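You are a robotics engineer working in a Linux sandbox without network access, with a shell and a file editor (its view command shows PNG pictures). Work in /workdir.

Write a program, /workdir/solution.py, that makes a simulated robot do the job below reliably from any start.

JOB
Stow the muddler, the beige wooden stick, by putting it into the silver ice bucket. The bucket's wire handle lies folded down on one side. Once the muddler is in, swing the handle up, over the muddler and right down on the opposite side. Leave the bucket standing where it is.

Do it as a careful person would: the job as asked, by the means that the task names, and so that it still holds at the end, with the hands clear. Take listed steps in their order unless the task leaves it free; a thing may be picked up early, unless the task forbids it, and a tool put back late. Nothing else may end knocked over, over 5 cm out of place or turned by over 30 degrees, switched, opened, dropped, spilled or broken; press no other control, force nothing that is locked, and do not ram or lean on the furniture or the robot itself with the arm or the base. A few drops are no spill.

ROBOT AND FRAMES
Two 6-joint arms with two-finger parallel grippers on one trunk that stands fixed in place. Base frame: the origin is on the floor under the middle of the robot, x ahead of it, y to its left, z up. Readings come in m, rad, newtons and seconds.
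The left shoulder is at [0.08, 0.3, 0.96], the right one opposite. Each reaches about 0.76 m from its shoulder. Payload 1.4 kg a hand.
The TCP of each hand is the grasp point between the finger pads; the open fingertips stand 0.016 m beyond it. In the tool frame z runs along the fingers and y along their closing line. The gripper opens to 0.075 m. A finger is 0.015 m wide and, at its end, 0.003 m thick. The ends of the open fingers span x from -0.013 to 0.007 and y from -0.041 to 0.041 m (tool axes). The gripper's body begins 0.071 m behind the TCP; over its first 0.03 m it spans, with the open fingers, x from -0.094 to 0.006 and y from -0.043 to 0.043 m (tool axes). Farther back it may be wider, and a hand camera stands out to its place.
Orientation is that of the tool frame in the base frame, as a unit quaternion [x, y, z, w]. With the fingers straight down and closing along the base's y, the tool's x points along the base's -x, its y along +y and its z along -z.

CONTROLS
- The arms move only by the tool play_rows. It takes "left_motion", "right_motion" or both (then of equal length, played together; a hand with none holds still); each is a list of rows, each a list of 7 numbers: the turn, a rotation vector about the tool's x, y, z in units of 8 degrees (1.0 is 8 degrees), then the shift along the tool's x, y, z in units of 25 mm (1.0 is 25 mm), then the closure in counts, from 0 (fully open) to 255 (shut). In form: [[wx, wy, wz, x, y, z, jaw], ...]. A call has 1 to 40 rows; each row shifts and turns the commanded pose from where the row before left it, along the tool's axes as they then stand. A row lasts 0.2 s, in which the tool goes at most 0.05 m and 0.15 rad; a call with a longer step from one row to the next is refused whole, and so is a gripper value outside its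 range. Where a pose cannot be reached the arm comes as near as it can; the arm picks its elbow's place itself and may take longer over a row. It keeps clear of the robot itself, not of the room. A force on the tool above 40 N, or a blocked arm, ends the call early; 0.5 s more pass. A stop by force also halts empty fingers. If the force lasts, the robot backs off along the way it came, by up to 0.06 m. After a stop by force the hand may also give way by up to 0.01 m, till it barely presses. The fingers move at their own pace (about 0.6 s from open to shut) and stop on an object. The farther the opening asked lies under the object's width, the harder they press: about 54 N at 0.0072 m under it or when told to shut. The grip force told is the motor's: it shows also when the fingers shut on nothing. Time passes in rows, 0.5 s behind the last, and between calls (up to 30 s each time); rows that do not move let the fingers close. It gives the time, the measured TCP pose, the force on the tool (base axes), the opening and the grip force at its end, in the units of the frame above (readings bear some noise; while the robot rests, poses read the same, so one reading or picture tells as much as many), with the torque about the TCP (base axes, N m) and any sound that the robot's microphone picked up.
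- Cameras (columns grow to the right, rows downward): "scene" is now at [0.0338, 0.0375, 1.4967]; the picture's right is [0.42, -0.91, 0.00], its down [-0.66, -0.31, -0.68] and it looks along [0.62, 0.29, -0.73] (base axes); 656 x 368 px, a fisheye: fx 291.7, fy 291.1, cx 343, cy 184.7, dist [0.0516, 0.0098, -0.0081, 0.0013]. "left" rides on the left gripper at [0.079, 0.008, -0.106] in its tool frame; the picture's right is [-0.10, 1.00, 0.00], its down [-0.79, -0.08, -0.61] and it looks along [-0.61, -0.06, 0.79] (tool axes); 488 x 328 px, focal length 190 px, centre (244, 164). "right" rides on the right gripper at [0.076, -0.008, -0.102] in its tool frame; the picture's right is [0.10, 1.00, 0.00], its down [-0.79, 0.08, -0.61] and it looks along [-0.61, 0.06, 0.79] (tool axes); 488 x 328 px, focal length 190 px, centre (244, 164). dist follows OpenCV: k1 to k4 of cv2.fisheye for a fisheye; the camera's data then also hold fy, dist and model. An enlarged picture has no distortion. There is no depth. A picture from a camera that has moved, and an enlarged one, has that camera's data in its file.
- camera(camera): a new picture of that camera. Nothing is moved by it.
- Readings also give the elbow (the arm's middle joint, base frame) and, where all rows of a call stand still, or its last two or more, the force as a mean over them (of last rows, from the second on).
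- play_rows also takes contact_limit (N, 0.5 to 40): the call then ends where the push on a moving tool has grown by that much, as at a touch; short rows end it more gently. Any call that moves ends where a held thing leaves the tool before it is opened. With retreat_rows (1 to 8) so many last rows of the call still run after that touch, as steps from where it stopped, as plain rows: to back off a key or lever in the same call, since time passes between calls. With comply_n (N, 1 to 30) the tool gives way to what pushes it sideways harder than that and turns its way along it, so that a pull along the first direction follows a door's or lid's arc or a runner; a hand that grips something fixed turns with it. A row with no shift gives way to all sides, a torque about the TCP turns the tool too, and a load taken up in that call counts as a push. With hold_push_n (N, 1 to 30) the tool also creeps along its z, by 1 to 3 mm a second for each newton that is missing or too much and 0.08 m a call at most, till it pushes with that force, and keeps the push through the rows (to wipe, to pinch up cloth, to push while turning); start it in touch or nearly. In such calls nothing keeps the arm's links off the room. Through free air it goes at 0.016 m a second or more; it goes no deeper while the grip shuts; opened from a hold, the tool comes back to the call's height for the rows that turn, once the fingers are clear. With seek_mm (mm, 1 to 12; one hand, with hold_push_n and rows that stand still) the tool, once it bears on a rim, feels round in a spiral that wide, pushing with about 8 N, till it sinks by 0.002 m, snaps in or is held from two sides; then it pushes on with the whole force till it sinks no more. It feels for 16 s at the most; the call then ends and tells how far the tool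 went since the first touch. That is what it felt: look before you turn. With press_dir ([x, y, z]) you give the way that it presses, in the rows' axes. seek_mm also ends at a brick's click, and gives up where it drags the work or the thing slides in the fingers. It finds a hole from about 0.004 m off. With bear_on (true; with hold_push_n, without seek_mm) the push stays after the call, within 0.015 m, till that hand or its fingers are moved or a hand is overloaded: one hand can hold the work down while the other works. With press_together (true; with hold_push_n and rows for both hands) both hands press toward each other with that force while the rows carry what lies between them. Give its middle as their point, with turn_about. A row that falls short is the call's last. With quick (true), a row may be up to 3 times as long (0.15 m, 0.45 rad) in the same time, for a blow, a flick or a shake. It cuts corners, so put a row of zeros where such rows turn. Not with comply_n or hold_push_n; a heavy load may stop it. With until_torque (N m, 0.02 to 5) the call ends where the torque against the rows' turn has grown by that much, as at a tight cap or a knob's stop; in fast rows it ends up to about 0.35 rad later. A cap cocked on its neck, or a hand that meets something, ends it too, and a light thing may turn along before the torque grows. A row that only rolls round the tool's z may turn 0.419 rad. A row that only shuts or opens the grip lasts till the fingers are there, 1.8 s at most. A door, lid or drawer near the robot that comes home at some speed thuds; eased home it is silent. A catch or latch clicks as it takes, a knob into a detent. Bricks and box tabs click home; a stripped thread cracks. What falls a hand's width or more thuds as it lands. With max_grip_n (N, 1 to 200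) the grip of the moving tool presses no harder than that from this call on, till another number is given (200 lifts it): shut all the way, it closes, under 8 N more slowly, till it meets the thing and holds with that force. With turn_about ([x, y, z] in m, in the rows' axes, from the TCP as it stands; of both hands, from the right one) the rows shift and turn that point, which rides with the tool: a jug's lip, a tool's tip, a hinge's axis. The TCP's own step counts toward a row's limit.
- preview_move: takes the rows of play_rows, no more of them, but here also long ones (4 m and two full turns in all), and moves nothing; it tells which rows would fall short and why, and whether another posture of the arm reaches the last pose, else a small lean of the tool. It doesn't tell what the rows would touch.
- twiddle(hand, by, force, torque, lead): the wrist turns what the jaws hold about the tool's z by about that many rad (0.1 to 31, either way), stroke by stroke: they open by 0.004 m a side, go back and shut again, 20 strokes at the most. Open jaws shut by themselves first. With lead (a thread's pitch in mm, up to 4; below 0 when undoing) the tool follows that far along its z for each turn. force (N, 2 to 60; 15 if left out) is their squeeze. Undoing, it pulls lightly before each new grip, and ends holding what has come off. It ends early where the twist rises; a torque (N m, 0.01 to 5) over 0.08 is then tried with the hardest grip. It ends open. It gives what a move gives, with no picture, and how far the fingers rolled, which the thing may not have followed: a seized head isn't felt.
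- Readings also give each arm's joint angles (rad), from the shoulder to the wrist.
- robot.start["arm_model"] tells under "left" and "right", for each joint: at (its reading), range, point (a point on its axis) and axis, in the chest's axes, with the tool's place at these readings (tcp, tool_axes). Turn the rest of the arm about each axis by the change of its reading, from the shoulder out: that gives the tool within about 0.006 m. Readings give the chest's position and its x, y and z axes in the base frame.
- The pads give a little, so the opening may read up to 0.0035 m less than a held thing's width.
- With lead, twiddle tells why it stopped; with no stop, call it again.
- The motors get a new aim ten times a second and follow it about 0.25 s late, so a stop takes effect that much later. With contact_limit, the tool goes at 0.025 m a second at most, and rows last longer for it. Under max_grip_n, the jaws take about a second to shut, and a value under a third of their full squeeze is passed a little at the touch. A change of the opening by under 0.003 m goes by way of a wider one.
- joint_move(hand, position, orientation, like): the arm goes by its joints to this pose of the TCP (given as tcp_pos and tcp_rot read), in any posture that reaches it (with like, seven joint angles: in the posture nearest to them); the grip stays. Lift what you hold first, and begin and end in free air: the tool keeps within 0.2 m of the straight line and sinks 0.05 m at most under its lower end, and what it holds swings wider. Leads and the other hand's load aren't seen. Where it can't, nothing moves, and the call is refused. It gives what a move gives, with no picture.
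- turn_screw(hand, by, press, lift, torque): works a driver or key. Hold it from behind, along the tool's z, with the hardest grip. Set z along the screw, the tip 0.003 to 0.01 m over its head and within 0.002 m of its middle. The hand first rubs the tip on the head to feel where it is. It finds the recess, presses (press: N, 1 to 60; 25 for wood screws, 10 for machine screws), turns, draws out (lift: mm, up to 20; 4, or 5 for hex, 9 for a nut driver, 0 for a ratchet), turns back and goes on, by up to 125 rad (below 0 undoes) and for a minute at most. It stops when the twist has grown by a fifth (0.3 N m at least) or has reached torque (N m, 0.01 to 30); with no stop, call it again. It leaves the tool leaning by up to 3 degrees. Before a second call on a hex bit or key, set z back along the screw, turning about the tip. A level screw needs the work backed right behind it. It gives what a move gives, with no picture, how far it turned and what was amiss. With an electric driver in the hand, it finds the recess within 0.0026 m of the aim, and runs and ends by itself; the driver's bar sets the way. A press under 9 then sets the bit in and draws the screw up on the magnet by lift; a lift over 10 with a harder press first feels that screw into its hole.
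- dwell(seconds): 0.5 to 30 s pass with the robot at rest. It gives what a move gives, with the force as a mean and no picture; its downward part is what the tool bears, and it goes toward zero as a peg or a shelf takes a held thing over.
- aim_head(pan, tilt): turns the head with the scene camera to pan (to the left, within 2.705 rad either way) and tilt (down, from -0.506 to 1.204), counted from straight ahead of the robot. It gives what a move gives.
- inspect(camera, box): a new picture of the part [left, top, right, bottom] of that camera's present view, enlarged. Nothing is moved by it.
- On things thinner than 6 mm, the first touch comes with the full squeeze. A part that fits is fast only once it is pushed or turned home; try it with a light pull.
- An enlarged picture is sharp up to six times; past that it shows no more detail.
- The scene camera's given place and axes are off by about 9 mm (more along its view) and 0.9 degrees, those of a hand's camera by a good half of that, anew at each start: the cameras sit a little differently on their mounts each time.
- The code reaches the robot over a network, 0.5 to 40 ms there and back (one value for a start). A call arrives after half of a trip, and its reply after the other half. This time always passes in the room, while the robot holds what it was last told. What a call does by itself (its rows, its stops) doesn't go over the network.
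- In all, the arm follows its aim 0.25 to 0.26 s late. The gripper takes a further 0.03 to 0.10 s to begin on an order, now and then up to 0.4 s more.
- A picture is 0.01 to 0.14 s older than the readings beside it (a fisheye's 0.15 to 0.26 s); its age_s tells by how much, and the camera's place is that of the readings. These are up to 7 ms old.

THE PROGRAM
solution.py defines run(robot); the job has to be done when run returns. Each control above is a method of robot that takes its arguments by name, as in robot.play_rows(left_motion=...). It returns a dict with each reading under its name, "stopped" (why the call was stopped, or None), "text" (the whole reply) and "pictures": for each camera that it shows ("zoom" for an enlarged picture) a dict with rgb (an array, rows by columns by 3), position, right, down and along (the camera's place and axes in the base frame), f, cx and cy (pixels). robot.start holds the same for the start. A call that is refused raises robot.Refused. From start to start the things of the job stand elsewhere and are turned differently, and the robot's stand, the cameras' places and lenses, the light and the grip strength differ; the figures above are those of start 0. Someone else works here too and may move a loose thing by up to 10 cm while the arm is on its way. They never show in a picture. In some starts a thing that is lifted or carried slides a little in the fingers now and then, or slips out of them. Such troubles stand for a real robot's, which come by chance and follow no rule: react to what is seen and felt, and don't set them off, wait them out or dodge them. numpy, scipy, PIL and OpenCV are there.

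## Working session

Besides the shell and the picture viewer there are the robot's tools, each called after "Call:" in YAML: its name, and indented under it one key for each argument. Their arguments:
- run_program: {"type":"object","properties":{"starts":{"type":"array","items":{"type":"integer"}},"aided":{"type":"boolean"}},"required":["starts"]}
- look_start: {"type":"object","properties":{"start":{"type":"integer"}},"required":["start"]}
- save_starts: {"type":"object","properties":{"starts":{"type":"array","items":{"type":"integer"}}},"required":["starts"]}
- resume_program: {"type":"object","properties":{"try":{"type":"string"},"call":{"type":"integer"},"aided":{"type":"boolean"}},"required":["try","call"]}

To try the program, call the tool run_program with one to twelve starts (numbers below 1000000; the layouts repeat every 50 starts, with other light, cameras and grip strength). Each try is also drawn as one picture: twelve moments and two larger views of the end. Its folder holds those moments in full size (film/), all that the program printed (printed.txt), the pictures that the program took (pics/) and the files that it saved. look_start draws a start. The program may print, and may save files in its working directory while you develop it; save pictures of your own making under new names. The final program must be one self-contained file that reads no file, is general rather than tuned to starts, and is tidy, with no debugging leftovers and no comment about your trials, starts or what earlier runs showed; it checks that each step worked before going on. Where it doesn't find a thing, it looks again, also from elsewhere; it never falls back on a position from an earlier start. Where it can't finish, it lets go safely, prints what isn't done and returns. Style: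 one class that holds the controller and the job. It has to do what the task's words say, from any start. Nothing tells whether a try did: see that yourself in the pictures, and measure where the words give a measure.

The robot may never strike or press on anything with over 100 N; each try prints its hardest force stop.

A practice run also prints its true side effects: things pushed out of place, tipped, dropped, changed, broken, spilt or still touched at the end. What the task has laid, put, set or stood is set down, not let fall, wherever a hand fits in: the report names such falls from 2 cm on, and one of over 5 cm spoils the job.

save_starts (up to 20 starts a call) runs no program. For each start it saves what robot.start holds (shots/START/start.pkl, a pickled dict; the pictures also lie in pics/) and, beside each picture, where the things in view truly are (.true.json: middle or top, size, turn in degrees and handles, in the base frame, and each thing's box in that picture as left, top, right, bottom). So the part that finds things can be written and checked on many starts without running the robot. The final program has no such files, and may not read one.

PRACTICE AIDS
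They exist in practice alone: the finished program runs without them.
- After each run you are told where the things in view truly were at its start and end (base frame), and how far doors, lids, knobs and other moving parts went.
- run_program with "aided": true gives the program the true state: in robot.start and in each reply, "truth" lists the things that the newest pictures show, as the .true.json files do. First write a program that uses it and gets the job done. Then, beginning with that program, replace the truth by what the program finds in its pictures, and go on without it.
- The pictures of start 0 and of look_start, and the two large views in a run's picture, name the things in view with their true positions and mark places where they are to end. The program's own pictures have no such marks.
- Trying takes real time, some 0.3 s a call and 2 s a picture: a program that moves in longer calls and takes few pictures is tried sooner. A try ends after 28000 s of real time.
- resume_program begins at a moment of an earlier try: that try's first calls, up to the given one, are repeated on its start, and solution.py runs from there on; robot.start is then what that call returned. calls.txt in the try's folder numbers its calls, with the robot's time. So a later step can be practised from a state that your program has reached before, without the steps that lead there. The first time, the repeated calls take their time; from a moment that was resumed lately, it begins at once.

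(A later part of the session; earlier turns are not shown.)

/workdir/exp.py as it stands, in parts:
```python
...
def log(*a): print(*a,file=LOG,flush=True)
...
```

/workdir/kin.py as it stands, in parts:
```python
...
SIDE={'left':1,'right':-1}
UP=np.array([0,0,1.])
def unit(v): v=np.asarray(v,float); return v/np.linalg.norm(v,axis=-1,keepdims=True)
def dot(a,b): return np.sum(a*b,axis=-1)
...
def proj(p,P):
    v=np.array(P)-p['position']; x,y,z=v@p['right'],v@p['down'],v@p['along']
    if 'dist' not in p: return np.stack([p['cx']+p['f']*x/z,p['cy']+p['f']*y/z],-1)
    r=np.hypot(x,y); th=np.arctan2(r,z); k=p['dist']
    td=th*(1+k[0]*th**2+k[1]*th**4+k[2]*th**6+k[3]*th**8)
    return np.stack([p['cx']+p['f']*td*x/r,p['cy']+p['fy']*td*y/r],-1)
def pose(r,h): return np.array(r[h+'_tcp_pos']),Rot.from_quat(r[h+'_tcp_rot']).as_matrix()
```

View /workdir/pics/a.png

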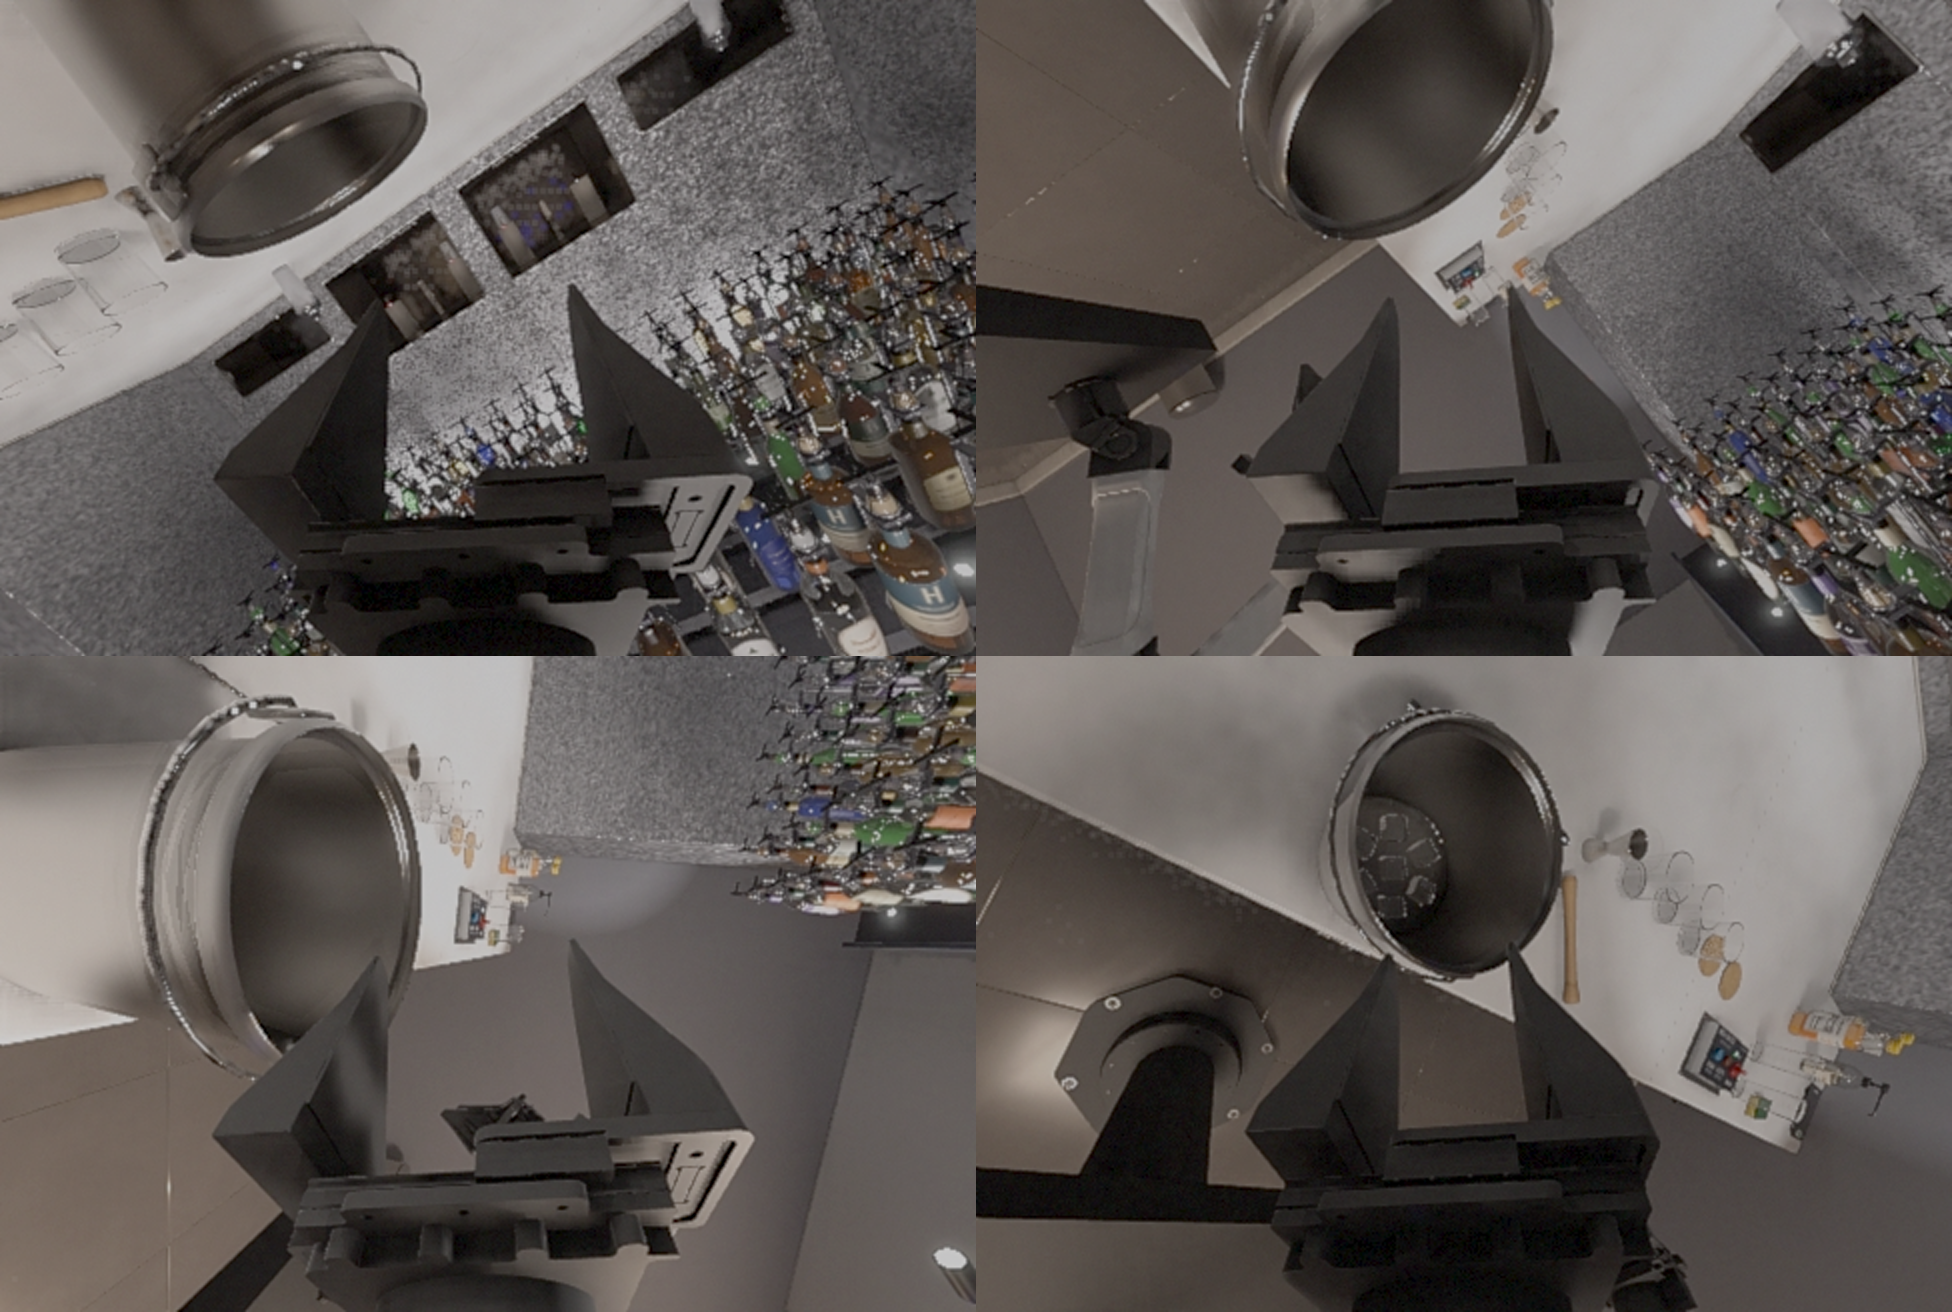

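```bash
cd /workdir; cat > vis.py <<'E'
from kin import *
from scipy import ndimage as ndi
PIVOT_Z=0.99; RW=0.101
M=dict(R=0.088,b=0.0055,top=0.02,wall0=0.072,wall1=0.0865,base=0.072,rw=0.101)
def sample(img,uv,fill=np.nan):
    return ndi.map_coordinates(img,[uv[...,1]-0.5,uv[...,0]-0.5],order=1,cval=fill)
def shade(pic):
    g=pic['rgb'].astype(np.float32).mean(-1)
    return np.log(ndi.gaussian_filter(g,0.6)+0.25*np.percentile(g,90))
def ring(az): return np.stack([np.cos(az),np.sin(az),0*az],-1)
def finger_mask(pic,p,R,gap,grow=3):
    m=np.zeros(pic['rgb'].shape[:2],np.uint8); g=gap/2
    for s in (-1,1):
        for part in ([(0.007,g,0.016),(-0.013,g,0.016),(0.007,g+0.003,0.016),(0.007,g+0.014,-0.025),(0.007,g,-0.025),(-0.045,g,-0.025)],
                     [(0.007,g+0.014,-0.025),(0.007,g,-0.025),(-0.045,g,-0.025),(0.007,g+0.025,-0.045),(0.007,g+0.025,-0.085),(-0.094,g,-0.06),(0.007,g,-0.085)],
                     [(0.007,0,-0.056),(0.007,0.05,-0.056),(0.007,0.05,-0.12),(0.007,0,-0.12),(-0.094,0,-0.06)]):
            uv=proj(pic,p+(np.array(part)*[1,s,1])@R.T)
            cv2.fillConvexPoly(m,cv2.convexHull(np.round(uv).astype(np.int32)),1)
    return ndi.binary_dilation(m,iterations=grow)
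def bucket_edges(eye,n=120):
    """eye in the bucket frame; points, normals (dark to bright), kind"""
    u=ring(np.arange(n)*2*np.pi/n); c=M['R']*u+UP*(M['top']-M['b']); a=0.0935-M['R']
    nrm=unit(np.cross(c-eye,np.cross(UP,u))); nrm*=np.sign(dot(nrm,u))[:,None]
    nu,nz=dot(nrm,u),nrm[:,2]; off=((a*a*nu)[:,None]*u+(M['b']**2*nz)[:,None]*UP)/np.hypot(a*nu,M['b']*nz)[:,None]
    facing=dot(unit((eye-c)*[1,1,0]),u); far=facing<0.05; near=facing>0.25
    return np.vstack([(c+off)[far],(c-off)[near]]),np.vstack([nrm[far],nrm[near]]),np.r_[np.zeros(far.sum()),np.ones(near.sum())]
def wall_edges(eye):
    k=(M['wall1']-M['wall0'])/0.16; r_eye=M['wall1']+k*(eye[2]+0.01); d=np.hypot(*eye[:2]); a0=np.arctan2(eye[1],eye[0])
    if d<r_eye+0.03: return np.zeros((0,3)),np.zeros((0,3))
    h=np.arccos(r_eye/d); P=[];N=[]
    for s in (-1,1):
        u=ring(np.array(a0+s*h)); z=np.linspace(-0.155,-0.04,14)[:,None]
        P.append(u*(M['wall1']+k*(z+0.01))+UP*z); N.append(np.tile(unit(u-k*UP),(14,1)))
    u=ring(a0+np.linspace(-0.85,0.85,20)*h); c=u*M['base']-UP*0.168; n=unit(np.cross(c-eye,np.cross(UP,u))); n*=np.sign(dot(n,u))[:,None]
    return np.vstack(P+[c]),np.vstack(N+[n])
def wire_points(eye,az,tilt=93,n=61,lim=80):
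    e=ring(np.array(az)); a=np.cross(UP,e); t=np.radians(tilt); u=e*np.sin(t)+UP*np.cos(t); s=np.radians(np.linspace(-lim,lim,n))[:,None]
    P=M['rw']*(u*np.cos(s)+a*np.sin(s)); T=a*np.cos(s)-u*np.sin(s)
    return P,unit(np.cross(P-eye,T))
def hidden(eye,P):
    t=np.linspace(0.003,0.2,50)[:,None,None]; X=P+t*unit(eye-P); r=np.hypot(X[...,0],X[...,1]); z=X[...,2]
    return ((z<0.0215)&(r<np.where(z>0.006,0.096,0.089))).any(0)
def profiles(pic,img,P,N,reach):
    px=np.linalg.norm(P-pic['position'],axis=-1)/pic['f']; s=np.arange(-reach,reach+0.1,0.5)
    return sample(img,proj(pic,P[:,None]+N[:,None]*(px[:,None]*s)[...,None])),s,px
def peak(resp,s,width):
    resp=np.nan_to_num(resp); i=np.clip((resp*np.exp(-0.5*(s/width)**2)).argmax(1),1,len(s)-2); k=np.arange(len(i))
    a,b,c=resp[k,i-1],resp[k,i],resp[k,i+1]
    return s[i]+0.5*np.clip(0.5*(c-a)/np.maximum(2*b-a-c,1e-6),-1,1),np.where((a>0)&(c>0),b,0)
def shift(v,k): return np.roll(v,-k,1)
def coarse(pic,img,cands,Q):
    C=cands.mean(0); P,N,kind=bucket_edges(Q.T@(pic['position']-C),60); P,N=P@Q.T,N@Q.T
    X=cands[:,None]+P; f=lambda d: sample(img,proj(pic,X+N*d))
    step=np.nan_to_num(f(0.003)-f(-0.003)); return (np.clip(step,-0.3,0.45)*np.where(kind==0,1,1.0)).mean(1)
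def refine(pic,img,C,Q,az=None,tilt=93,sig_rot=0.07,wall=False,widths=(6,4,3,2,1.5,1.5,1.5)):
    total=np.zeros(3)
    for width in widths:
        eye=Q.T@(pic['position']-C); P,N,kind=bucket_edges(eye)
        if wall:
            p,n=wall_edges(eye); P,N,kind=np.vstack([P,p]),np.vstack([N,n]),np.r_[kind,np.full(len(p),2)]
        if az is not None:
            p,n=wire_points(eye,az,tilt); k=~hidden(eye,p); P,N,kind=np.vstack([P,p[k]]),np.vstack([N,n[k]]),np.r_[kind,np.full(k.sum(),3)]
        P,N=P@Q.T,N@Q.T; v,s,px=profiles(pic,img,C+P,N,2*width+7)
        resp=shift(v,2)-shift(v,-2); resp[kind==2]=np.abs(resp[kind==2])*3
        for i in np.flatnonzero(kind==3):
            h=int(round(2*(0.002/px[i]+1))); core=ndi.uniform_filter1d(np.nan_to_num(v[i],nan=9),max(h,2)|1)
            resp[i]=np.minimum(np.roll(v[i],h),np.roll(v[i],-h))-core
        resp[:,np.abs(s)>2*width]=0
        off,st=peak(resp,s,width); w=np.clip(st/0.25,0,1)*np.where(kind==0,1,0.6)
        J=np.hstack([N,np.cross(P,N)])/px[:,None]; d=np.zeros(6); prior=np.r_[[1/0.03]*3,[1/sig_rot]*3]**2
        for _ in range(4):
            ww=w/(1+((off-J@d)/(0.45*width))**2)/2
            H=J.T@(J*ww[:,None])+np.diag(prior); d=np.linalg.solve(H,J.T@(ww*off)-prior*np.r_[0,0,0,total])
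        C=C+d[:3]; total=total+d[3:]; Q=Rot.from_rotvec(d[3:]).as_matrix()@Q
    return C,Q,dict(P=C+P,N=N,off=off-J@d,w=w,kind=kind,px=px,cov=np.linalg.inv(H))
def draw(pic,info,scale=2):
    im=cv2.resize((255*(pic['rgb']/255.)**0.7).astype(np.uint8),None,fx=scale,fy=scale,interpolation=cv2.INTER_CUBIC)
    for (u,v),w,o in zip(proj(pic,info['P'])*scale-0.5,info['w'],info['off']):
        cv2.circle(im,(int(u*16),int(v*16)),16,(0,255,0) if w>0.2 and abs(o)<1 else (255,0,0),-1,cv2.LINE_AA,4)
    return im
def grid(pic,C,side,depth,step):
    v=unit(C-pic['position']); a=unit(np.cross(v,UP+[0.01,0,0])); b=np.cross(v,a); g=np.arange(-side,side+1e-6,step)
    return (C+g[:,None,None,None]*a+g[:,None,None]*b+np.arange(-depth,depth+1e-6,0.01)[:,None]*v).reshape(-1,3)
E
cat > t.py <<'E'
from vis import *
import pickle,time
from PIL import Image
res=[]
for s in (1,3,7,15,25,31):
    D=pickle.load(open(f'runs/013_start{s}/data.pkl','rb')); ims=[]
    for k,d in enumerate(D['data']):
        if d['kind'] in('scene','muddler'): continue
        T=d.get('T',D['T']); b=T['ice bucket']; C0=np.array([*b['centre'][:2],0.99]); az=np.radians(b['yaw']-90)
        pic=d['pic']; img=shade(pic); t=time.time()
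        if d['kind'] in SIDE:
            p,R=pose(d['r'],d['kind']); img[finger_mask(pic,p,R,d['r'][d['kind']+'_finger_gap'])]=np.nan
        G=grid(pic,C0,0.036,0.02,0.003); sc=coarse(pic,img,G,np.eye(3))
        C,Q,info=refine(pic,img,G[sc.argmax()],np.eye(3),az,wall=True,sig_rot=0.07 if d['kind'] in SIDE else 0.016)
        good=(info['w']>0.2)&(abs(info['off'])<1)
        rv=-Rot.from_matrix(Q).as_rotvec()
        if d['kind'] in SIDE:
            true=C0+Q.T@(p-C); print(s,k,d['kind'],'%.2f'%sc.max(),good.sum(),len(good),'dC',((C-C0)*1e3).round(1),'tcp err',((true-p)*1e3).round(1),'rot',np.degrees(rv).round(1),'sd',(np.sqrt(np.diag(info['cov']))[:3]*1e3).round(1),'%.2fs'%(time.time()-t))
            ims.append(draw(pic,info,1))
        else: print(s,k,d['kind'],'%.2f'%sc.max(),good.sum(),len(good),'dC',((C-C0)*1e3).round(1),np.degrees(rv).round(1)); Image.fromarray(draw(pic,info,1)).save(f'pics/z{s}.png')
        res.append((s,k,C,Q))
    Image.fromarray(np.vstack([np.hstack(ims[i*4:i*4+4]) for i in range(3)])).save(f'pics/f{s}.png')
pickle.dump(res,open('fits.pkl','wb'))
E
python3 t.py
```

```text
1 1 bucket 0.29 81 221 dC [-13.1   1.3  20.9] [2.  0.1 0. ]
1 3 left 0.27 70 212 dC [12.4 -6.2 20.6] tcp err [-11.9   6.9 -20.5] rot [-0.2  0.1 -0.2] sd [3.7 0.9 1.1] 0.18s
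1 4 left 0.26 94 213 dC [ 2.6  0.1 17.7] tcp err [  1.1  -4.2 -13.4] rot [2.5 2.4 0.1] sd [0.7 0.7 0.6] 0.18s
1 5 left 0.29 147 204 dC [ 4.   1.2 27.9] tcp err [  1.4  -3.6 -18.5] rot [1.2 3.3 0.1] sd [0.9 1.3 0.5] 0.21s
1 6 left 0.29 108 211 dC [  4.  -14.4  21.1] tcp err [  4.6   6.1 -12.6] rot [3.3 3.6 0.2] sd [0.8 0.6 0.6] 0.24s
1 7 left 0.25 122 223 dC [ -1.9 -15.1   9. ] tcp err [ 5.8  8.3 -4.6] rot [4.  2.3 0. ] sd [0.9 0.6 0.9] 0.22s
1 8 left 0.22 105 209 dC [ -6.6 -14.6  18.8] tcp err [ 12.9  17.2 -14.8] rot [-1.3  3.4 -0.1] sd [0.8 0.5 0.8] 0.20s
1 9 left 0.18 75 219 dC [ -4.7 -17.9   8.3] tcp err [18.1 16.6 -4.1] rot [0.4 5.  0.1] sd [0.9 0.7 1.3] 0.19s
1 10 left 0.20 111 210 dC [ -3.3 -14.3  26.5] tcp err [ 17.5  11.5 -13.1] rot [ 1.3  5.2 -0.3] sd [1.4 0.7 1.2] 0.19s
1 11 left 0.32 161 210 dC [  9.  -17.9  13.1] tcp err [11.4  9.6 -3.7] rot [ 2.4  5.8 -0. ] sd [0.6 0.5 0.9] 0.17s
1 12 right 0.26 100 211 dC [-4.2 -4.6  9.3] tcp err [ 5.3  5.2 -6.4] rot [-0.1  0.7 -0.1] sd [2.6 4.5 2.1] 0.18s
1 13 right 0.32 113 217 dC [ 9.5 -9.3  6.3] tcp err [-5.4 11.5 -2.4] rot [-0.6  1.3 -0.2] sd [1.4 0.8 1.2] 0.22s
1 14 right 0.36 136 216 dC [  2.8 -10.4  11.8] tcp err [ 3.1 16.4 -7.2] rot [-1.9  2.  -0.2] sd [0.9 0.5 0.8] 0.19s
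3 1 bucket 0.29 73 208 dC [-29.1 -10.6  11.5] [-1.1  0.2  0. ]
3 3 left 0.35 122 195 dC [-2.5  1.8  5.5] tcp err [ 1.9 -4.4 -4.5] rot [ 1.4 -0.4 -0.1] sd [0.9 0.7 0.8] 0.15s
3 4 left 0.23 65 203 dC [11.1  2.  -0.3] tcp err [-14.2  -7.1   0.3] rot [ 2.2 -1.3 -0. ] sd [2.1 2.4 2.5] 0.16s
3 5 left 0.36 111 215 dC [ 0.1 -5.1  4.8] tcp err [-0.3  6.5 -4.3] rot [-0.5 -0.1 -0.1] sd [1.  0.6 0.7] 0.18s
3 6 left 0.33 107 190 dC [-5.   3.1  7.2] tcp err [ 4.6 -4.5 -6.8] rot [ 1.  -0.3  0. ] sd [0.5 0.8 0.5] 0.16s
3 7 left 0.38 96 177 dC [-7.9  6.1 -2.2] tcp err [ 8.5 -8.8  4. ] rot [ 1.1  0.3 -0. ] sd [0.7 1.  0.9] 0.14s
3 8 left 0.34 127 195 dC [-5.4 11.7  2.8] tcp err [  6.1 -11.8  -1.3] rot [ 0.4  0.4 -0.2] sd [1.1 0.9 0.8] 0.16s
3 9 left 0.32 106 183 dC [-5.4 11.2 -4.1] tcp err [  4.8 -11.9   4.1] rot [ 0.4 -0.4 -0.1] sd [0.9 0.9 0.7] 0.17s
3 10 left 0.26 99 184 dC [-4.5  9.  -5.3] tcp err [ 18.2 -16.5   9.3] rot [2.3 4.2 0.2] sd [0.6 0.7 1. ] 0.15s
3 11 left 0.31 150 211 dC [-2.9 10.1  3.5] tcp err [ 9.3 -8.9 -0.3] rot [-0.3  1.8 -0. ] sd [0.7 0.5 1.1] 0.17s
3 12 right 0.29 115 217 dC [ -5.8 -18.  -11.3] tcp err [-1.5 19.3  7.9] rot [-0.5 -2.9 -0. ] sd [0.6 0.8 0.9] 0.19s
3 13 right 0.29 97 196 dC [ -2.5  -0.6 -11.3] tcp err [-4.8 -7.4  5.1] rot [ 2.8 -2.4 -0.2] sd [2.7 2.2 2.1] 0.18s
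3 14 right 0.35 120 213 dC [ -6.6  -3.8 -13.2] tcp err [ 0.6 -1.5  5.5] rot [ 1.9 -2.  -0. ] sd [1.1 0.7 0.9] 0.22s
7 1 bucket 0.33 73 205 dC [-10.4  15.5  10.9] [ 1.1  0.5 -0. ]
7 3 left 0.35 115 209 dC [ 7.9 11.4 -7.6] tcp err [-12.3 -15.4   6.4] rot [ 1.9 -2.2  0.1] sd [0.7 0.8 1. ] 0.22s
7 4 left 0.28 116 217 dC [ 4.3 -3.1  9.6] tcp err [-9.5 -0.9 -8.4] rot [ 2.3 -3.  -0.1] sd [1.  1.  0.6] 0.22s
7 5 left 0.27 101 203 dC [  0.  -13.1  11.8] tcp err [ -2.6   2.7 -12.2] rot [ 5.2 -1.3  0. ] sd [1.  0.5 0.4] 0.14s
7 6 left 0.29 107 209 dC [ 33.5 -24.9  15.5] tcp err [-33.  15.  -8.] rot [ 4.6  0.1 -0.1] sd [2.6 1.4 0.7] 0.18s
7 7 left 0.33 90 217 dC [-13.5  -2.4  -0.1] tcp err [ 7.5 -4.4  2.5] rot [ 2.9 -2.5 -0. ] sd [0.7 1.5 0.9] 0.20s
7 8 left 0.35 108 222 dC [-9.5 -1.  -3. ] tcp err [ 2.7 -6.2  4.3] rot [ 3.4 -3.2  0.1] sd [0.7 2.1 0.8] 0.19s
7 9 left 0.24 71 212 dC [-19.7   6.2   3.7] tcp err [ 17.  -10.5  -1.2] rot [ 2.4 -1.5 -0. ] sd [1.  1.6 1.1] 0.17s
7 10 left 0.29 136 216 dC [ -3.3  -1.5 -10. ] tcp err [ 9.5 -9.7 17.3] rot [ 3.8  2.1 -0. ] sd [0.6 0.5 0.9] 0.22s
7 11 left 0.31 146 213 dC [-1.8  8.4 -7.5] tcp err [  6.4 -13.9  12.8] rot [ 2.1  1.8 -0. ] sd [0.7 0.5 0.8] 0.17s
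7 12 right 0.20 71 177 dC [1.2 9.6 0.2] tcp err [-7.8 -2.6  1.6] rot [-2.2 -2.1  0. ] sd [0.8 1.1 1.5] 0.10s
7 13 right 0.37 94 206 dC [ 2.2 22.8 10.2] tcp err [  2.2 -13.6  -8.4] rot [-2.9  1.4  0.1] sd [1.6 0.9 1.1] 0.15s
7 14 right 0.33 91 201 dC [-1.8 15.9 11.8] tcp err [  7.4 -13.   -9.1] rot [-1.3  2.5  0. ] sd [0.7 0.7 0.8] 0.17s
15 1 bucket 0.27 65 187 dC [-37.8   5.2  23. ] [-1.1  0.2  0. ]
15 3 left 0.36 96 177 dC [ 2.8 -1.7 -0.2] tcp err [ 0.3 -0.   1.9] rot [ 0.8  1.4 -0.1] sd [1.5 1.1 0.7] 0.15s
15 4 left 0.37 93 174 dC [-0.1 -5.5 -2. ] tcp err [ 0.4  1.8 -0.3] rot [ 1.4  0.2 -0.1] sd [1.5 1.2 0.8] 0.14s
15 5 left 0.35 111 193 dC [ 0.8  1.1 -3.7] tcp err [-0.9 -3.6  4.2] rot [ 1.6 -0.1 -0.1] sd [1.3 0.7 0.5] 0.15s
15 6 left 0.31 119 190 dC [-0.3  2.1  1.7] tcp err [  3.5 -12.8  -0.6] rot [ 3.1  0.9 -0. ] sd [1.  0.7 1. ] 0.15s
15 7 left 0.30 116 192 dC [-2.8 -0.7  2.8] tcp err [ 5.3  3.6 -0.7] rot [-1.6  1.2  0.3] sd [1.1 0.6 0.9] 0.15s
15 8 left 0.26 71 189 dC [15.5 -8.1 -6.8] tcp err [-18.9   4.7   4.8] rot [ 1.1 -1.1  0. ] sd [2.2 1.6 2.3] 0.13s
15 9 left 0.25 120 195 dC [ 3.9 -4.3  0.5] tcp err [-8.4  1.8 -2.8] rot [ 1.  -1.7 -0.1] sd [1.  0.5 0.9] 0.20s
15 10 left 0.30 121 168 dC [-3.2 -4.3 -0.5] tcp err [ 6.6 -5.4 -6.3] rot [3.5 1.2 0. ] sd [0.6 0.7 1. ] 0.16s
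15 11 left 0.32 111 200 dC [ 0.6 10.2  0.9] tcp err [ -2.2 -17.8   1.3] rot [ 3.2 -0.7  0. ] sd [0.9 0.7 1. ] 0.17s
15 12 right 0.31 106 179 dC [ 6.1 -5.5  9.7] tcp err [-5.  12.1 -1.9] rot [-3.3  0.4  0.1] sd [1.6 1.  0.6] 0.16s
15 13 right 0.30 92 167 dC [ -7.  -10.4   3.9] tcp err [ 1.7 11.1 -4.9] rot [-0.4 -2.9  0. ] sd [2.7 2.6 1.1] 0.13s
15 14 right 0.22 68 182 dC [-0.1  4.6  6.3] tcp err [ 2.4 -1.5 -4.3] rot [-1.1  0.8  0. ] sd [1.9 1.1 2.7] 0.14s
25 1 bucket 0.32 74 204 dC [-14.8  -5.2  13.1] [-2.1  0.2 -0. ]
25 3 left 0.34 94 125 dC [-2.7 -1.3 11.8] tcp err [  0.3  -0.7 -10.6] rot [ 1.2 -1.4  0. ] sd [0.4 0.5 0.8] 0.15s
25 4 left 0.27 110 205 dC [-5.1 -7.6 13.6] tcp err [  8.4   3.5 -13.7] rot [ 2.7  2.2 -0.1] sd [0.5 0.4 0.5] 0.19s
25 5 left 0.27 64 187 dC [-21.2  -1.6  13.1] tcp err [ 23.5  -0.1 -11.2] rot [0.6 0.8 0. ] sd [4.7 0.9 2.7] 0.16s
25 6 left 0.29 97 181 dC [-16.8  11.7   8.1] tcp err [ 17.5 -16.8  -4.3] rot [3.  0.4 0. ] sd [0.9 0.8 0.5] 0.15s
25 7 left 0.22 93 185 dC [-17.4   9.8  10.9] tcp err [ 17.7 -17.9  -8.6] rot [ 3.7  0.1 -0.1] sd [0.7 0.7 0.9] 0.15s
25 8 left 0.31 84 190 dC [-12.6  -1.   11.3] tcp err [16.4 -3.7 -8.2] rot [ 2.5  2.  -0. ] sd [1.1 0.8 0.6] 0.19s
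25 9 left 0.25 84 190 dC [-9.4  5.7  7.1] tcp err [ 11.5 -11.2  -4.4] rot [ 3.6  1.2 -0.4] sd [1.1 0.7 0.6] 0.18s
25 10 left 0.21 98 181 dC [-2.2 25.1 23.8] tcp err [  1.6 -31.4 -22.4] rot [ 3.8 -0.4 -0.2] sd [1.  1.6 1.3] 0.18s
25 11 left 0.33 122 208 dC [-19.   -8.9  11.1] tcp err [ 23.    4.6 -13.7] rot [ 2.3  2.3 -0.1] sd [0.7 0.6 0.7] 0.21s
25 12 right 0.31 110 216 dC [-4.5  0.4 -9.9] tcp err [ 1.8 -2.   3.8] rot [ 0.7 -1.7  0.1] sd [1.  1.  0.8] 0.23s
25 13 right 0.30 95 209 dC [-1.7 -7.9 -3.9] tcp err [-3.3 10.9 -0.5] rot [-1.2 -2.5 -0.3] sd [1.3 2.2 1. ] 0.20s
25 14 right 0.32 88 198 dC [ 1.  -4.9 -6.6] tcp err [-3.1  1.2  4.6] rot [ 1.5 -0.8 -0.2] sd [2.1 0.8 1.3] 0.18s
31 1 bucket 0.30 79 176 dC [-24.4  14.6  29.5] [1.2 1.  0. ]
31 3 left 0.20 64 173 dC [-14.8 -14.5  18. ] tcp err [ 13.8  24.9 -20.2] rot [-3.7 -0.4  0.1] sd [5.3 4.9 4.5] 0.14s
31 4 left 0.31 120 161 dC [-0.7  2.2  4.7] tcp err [12.5  1.6 -2.5] rot [-1.4  4.4 -0. ] sd [0.7 0.8 1. ] 0.14s
31 5 left 0.35 104 160 dC [-13.2  -3.   -1.9] tcp err [18.5  8.3 -0.1] rot [-2.6  2.6 -0. ] sd [2.1 1.  1. ] 0.14s
31 6 left 0.33 118 164 dC [-10.8  -8.8   5.9] tcp err [14.1 12.3 -2.2] rot [-2.2  2.   0. ] sd [1.7 0.7 0.6] 0.14s
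31 7 left 0.34 92 161 dC [-1.3  3.9  4.5] tcp err [ 8.   0.4 -1.9] rot [-2.1  3.3  0.1] sd [1.4 1.  0.5] 0.12s
31 8 left 0.31 96 161 dC [-5.4  2.9  6.1] tcp err [15.1  6.  -2.6] rot [-3.   3.2  0. ] sd [1.4 1.2 1.1] 0.12s
31 9 left 0.27 83 162 dC [-3.   7.7 10.2] tcp err [ 8.1 -4.2 -8.6] rot [-2.5  3.6  0. ] sd [0.8 0.9 0.6] 0.14s
31 10 left 0.37 134 162 dC [-4.  12.9 12.9] tcp err [  7.3  -9.  -10.9] rot [-2.8  2.5 -0. ] sd [1.1 0.8 0.6] 0.14s
31 11 left 0.29 101 160 dC [-8.3 -3.2 15.4] tcp err [ 15.4  15.1 -10.1] rot [-5.6  3.3  0.1] sd [1.1 0.6 0.9] 0.13s
31 12 right 0.23 108 202 dC [  2.8 -13.8 -16.9] tcp err [-14.1  13.6  14.6] rot [ 0. -4.  0.] sd [0.9 2.8 1.2] 0.18s
31 13 right 0.27 101 200 dC [ -3.3 -11.9 -18. ] tcp err [-9.  13.1 18.6] rot [-0.4 -3.6  0.1] sd [0.7 2.5 1.3] 0.17s
31 14 right 0.38 103 166 dC [ -4.9 -11.2 -12.1] tcp err [1.7 8.  8.3] rot [ 1.4 -1.3 -0. ] sd [1.9 0.7 0.9] 0.12s
```

View /workdir/pics/f1.png

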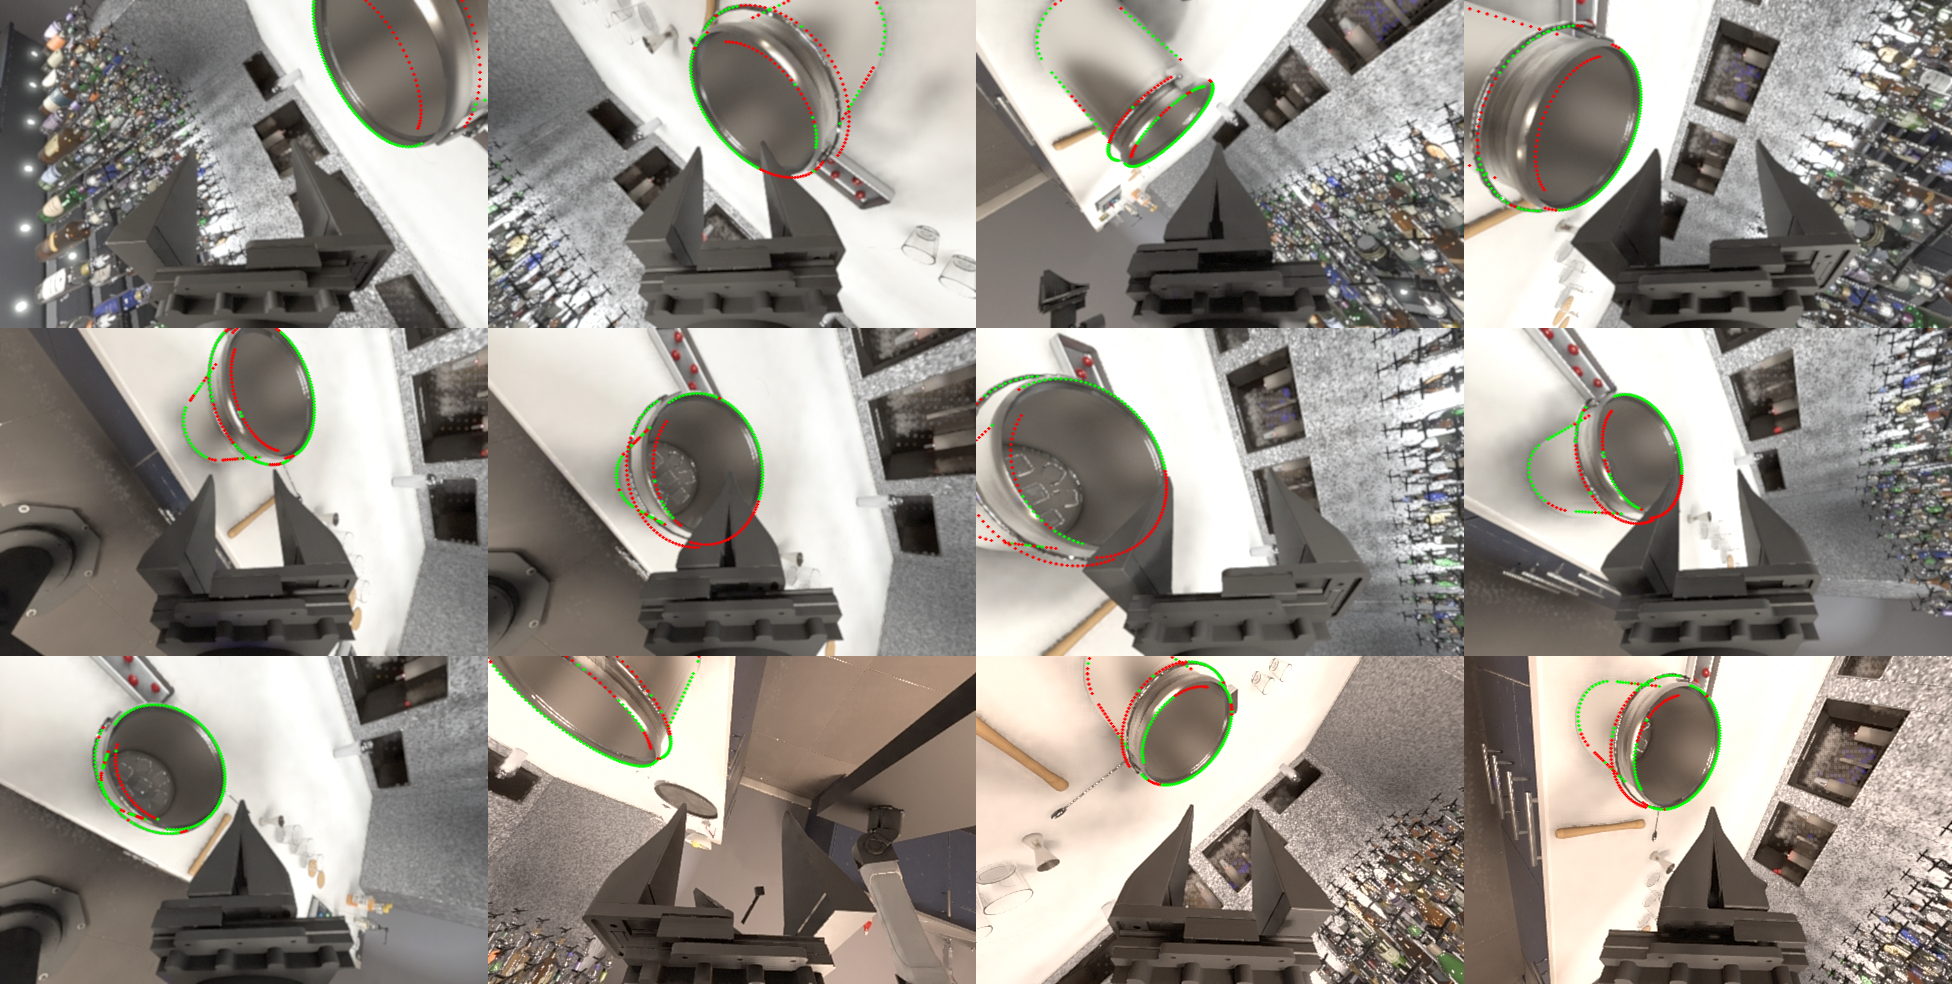

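```bash
cd /workdir; python3 - <<'E'
from vis import *
import pickle
from PIL import Image
ims=[]
for s in (1,7):
    D=pickle.load(open(f'runs/013_start{s}/data.pkl','rb')); pic=D['data'][1]['pic']; print({k:v for k,v in pic.items() if k!='rgb'})
    im=Image.open(f'pics/z{s}.png').convert('RGB').crop((90,90,570,610)).resize((960,1040),Image.BICUBIC); ims.append(np.array(im))
Image.fromarray(np.hstack(ims)).save('pics/a.png')
E
```

```text
{'position': array([ 4.0700e-02, -1.0000e-04,  1.4944e+00]), 'right': array([-0.0014, -1.    ,  0.    ]), 'down': array([-0.7502,  0.001 , -0.6612]), 'along': array([ 0.6612, -0.0009, -0.7502]), 'f': 1489.2, 'cx': 546.1, 'cy': 450.2, 'age_s': 0.231}
{'position': array([4.0600e-02, 1.0000e-04, 1.4943e+00]), 'right': array([ 0.0017, -1.    ,  0.    ]), 'down': array([-0.7511, -0.0012, -0.6602]), 'along': array([ 0.6602,  0.0011, -0.7511]), 'f': 1468.3, 'cx': 212.7, 'cy': 415.1, 'age_s': 0.181}
```

View /workdir/pics/a.png

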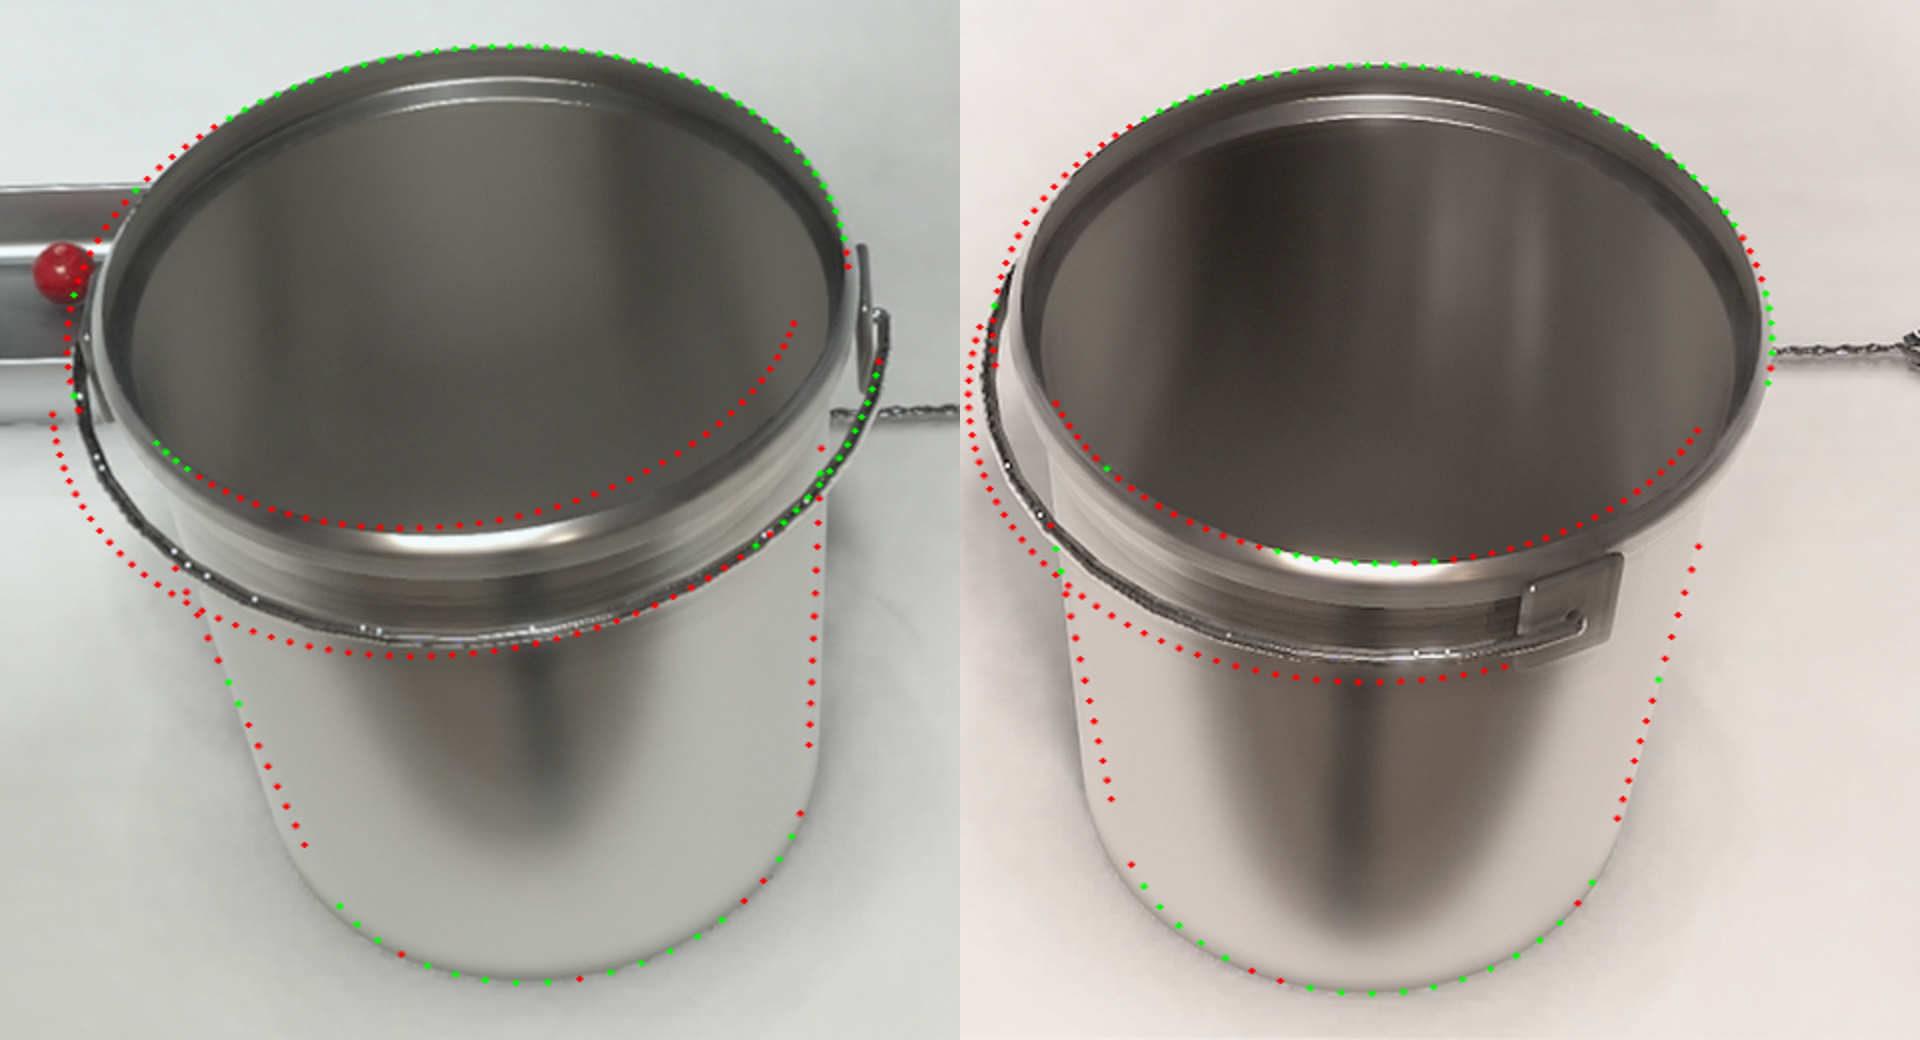

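```bash
cd /workdir; sed -i "s/^M=dict.*/M=dict(R=0.0865,a=0.0035,b=0.006,top=0.02,wall0=0.074,wall1=0.084,base=0.074,rw=0.101)/; s/a=0.0935-M\['R'\]/a=M['a']/" vis.py
cat > cal.py <<'E'
from vis import *
import pickle,time,sys
from PIL import Image
V=[]
for s in (1,3,7,15,25,31):
    D=pickle.load(open(f'runs/013_start{s}/data.pkl','rb'))
    for k,d in enumerate(D['data']):
        if d['kind'] in('scene','muddler'): continue
        T=d.get('T',D['T']); b=T['ice bucket']; C0=np.array([*b['centre'][:2],0.99]); az=np.radians(b['yaw']-90)
        pic=d['pic']; img=shade(pic)
        if d['kind'] in SIDE:
            p,R=pose(d['r'],d['kind']); img[finger_mask(pic,p,R,d['r'][d['kind']+'_finger_gap'])]=np.nan
        V.append(dict(s=s,k=k,d=d,pic=pic,img=img,C0=C0,az=az,hand=d['kind'] in SIDE))
def allpts(v):
    eye=v['Q'].T@(v['pic']['position']-v['C']); P=[bucket_edges(eye)[0],wall_edges(eye)[0]]; p,n=wire_points(eye,v['az']); 
    return np.vstack(P+[p[~hidden(eye,p)]])@v['Q'].T
keys=['R','a','b','top','wall0','wall1','base']
for it in range(5):
    H=np.zeros((7,7)); g=np.zeros(7); tot=0
    for v in V:
        if it<2:
            G=grid(v['pic'],v['C0'],0.036,0.02,0.003); v['C']=G[coarse(v['pic'],v['img'],G,np.eye(3)).argmax()]; v['Q']=np.eye(3)
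        v['C'],v['Q'],i=refine(v['pic'],v['img'],v['C'],v['Q'],v['az'],wall=True,sig_rot=0.07 if v['hand'] else 0.016,widths=(6,4,3,2,1.5,1.5) if v['hand'] else (12,9,6,4,3,2,2)); v['i']=i
        good=(i['w']>0.2)&(abs(i['off'])<1); v['frac']=good.sum()/max((i['w']>0.2).sum(),1); tot+=good.sum()
        P0=allpts(v)
        if len(P0)!=len(i['P']) or v['frac']<0.6: continue
        Js=[]
        for k in keys:
            M[k]+=1e-6; P1=allpts(v); M[k]-=1e-6
            Js.append(dot(P1-P0,i['N'])/1e-6/i['px'] if len(P1)==len(P0) else 0*i['px'])
        J=np.hstack([np.array(Js).T,np.hstack([i['N'],np.cross(P0,i['N'])])/i['px'][:,None]]); w=i['w']/(1+(i['off']/1.0)**2)
        A=J.T@(J*w[:,None])+np.diag(np.r_[[0]*7,[1/0.03**2]*3,[1/0.05**2]*3]); b=J.T@(w*i['off']); K=A[:7,7:]@np.linalg.inv(A[7:,7:]); H+=A[:7,:7]-K@A[7:,:7]; g+=b[:7]-K@b[7:]
    d=np.linalg.solve(H+np.eye(7)*1e5,g)
    for k,x in zip(keys,d): M[k]+=1.5*x
    print(tot,sum(v['frac']>0.6 for v in V),{k:round(float(x),4) for k,x in M.items()})
for v in V:
    if not v['hand']: print(v['s'],((v['C']-v['C0'])*1e3).round(1),np.degrees(Rot.from_matrix(v['Q']).as_rotvec()).round(1),round(v['frac'],2))
ims=[np.array(Image.fromarray(draw(v['pic'],v['i'],1)).crop((90,90,570,610)).resize((960,1040),Image.BICUBIC)) for v in V if not v['hand'] and v['s'] in(1,7)]
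Image.fromarray(np.hstack(ims)).save('pics/a.png')
for s in (1,3,7,15,25,31):
    ims=[draw(v['pic'],v['i'],1) for v in V if v['hand'] and v['s']==s]
    Image.fromarray(np.vstack([np.hstack(ims[i*4:i*4+4]) for i in range(3)])).save(f'pics/f{s}.png')
E
python3 cal.py
```

```text
7942 73 {'R': 0.0898, 'a': 0.0022, 'b': 0.0072, 'top': 0.0225, 'wall0': 0.0765, 'wall1': 0.086, 'base': 0.0755, 'rw': 0.101}
8715 76 {'R': 0.0915, 'a': 0.0014, 'b': 0.0083, 'top': 0.0221, 'wall0': 0.0783, 'wall1': 0.0872, 'base': 0.0773, 'rw': 0.101}
9466 77 {'R': 0.092, 'a': 0.0007, 'b': 0.0112, 'top': 0.02, 'wall0': 0.0791, 'wall1': 0.0875, 'base': 0.0785, 'rw': 0.101}
10018 78 {'R': 0.092, 'a': 0.0003, 'b': 0.0098, 'top': 0.0192, 'wall0': 0.0796, 'wall1': 0.0874, 'base': 0.0793, 'rw': 0.101}
10106 78 {'R': 0.092, 'a': -0.0001, 'b': 0.0112, 'top': 0.0192, 'wall0': 0.0796, 'wall1': 0.0876, 'base': 0.0797, 'rw': 0.101}
1 [9.3 1.5 3.6] [ 0.  -0.5 -0.1] 0.85
3 [-10.4  -5.8  -2.6] [-0.8  0.5 -0. ] 0.91
7 [ 8.7 12.1 -3.6] [ 0.6  0.1 -0. ] 0.82
15 [-20.8  12.   10.5] [-0.3  0.4 -0.1] 0.89
25 [ 7.6  3.7 -1.4] [-0.8  0.9  0. ] 0.91
31 [-8.6 14.4 19.3] [ 0.7 -0.   0. ] 0.78
```

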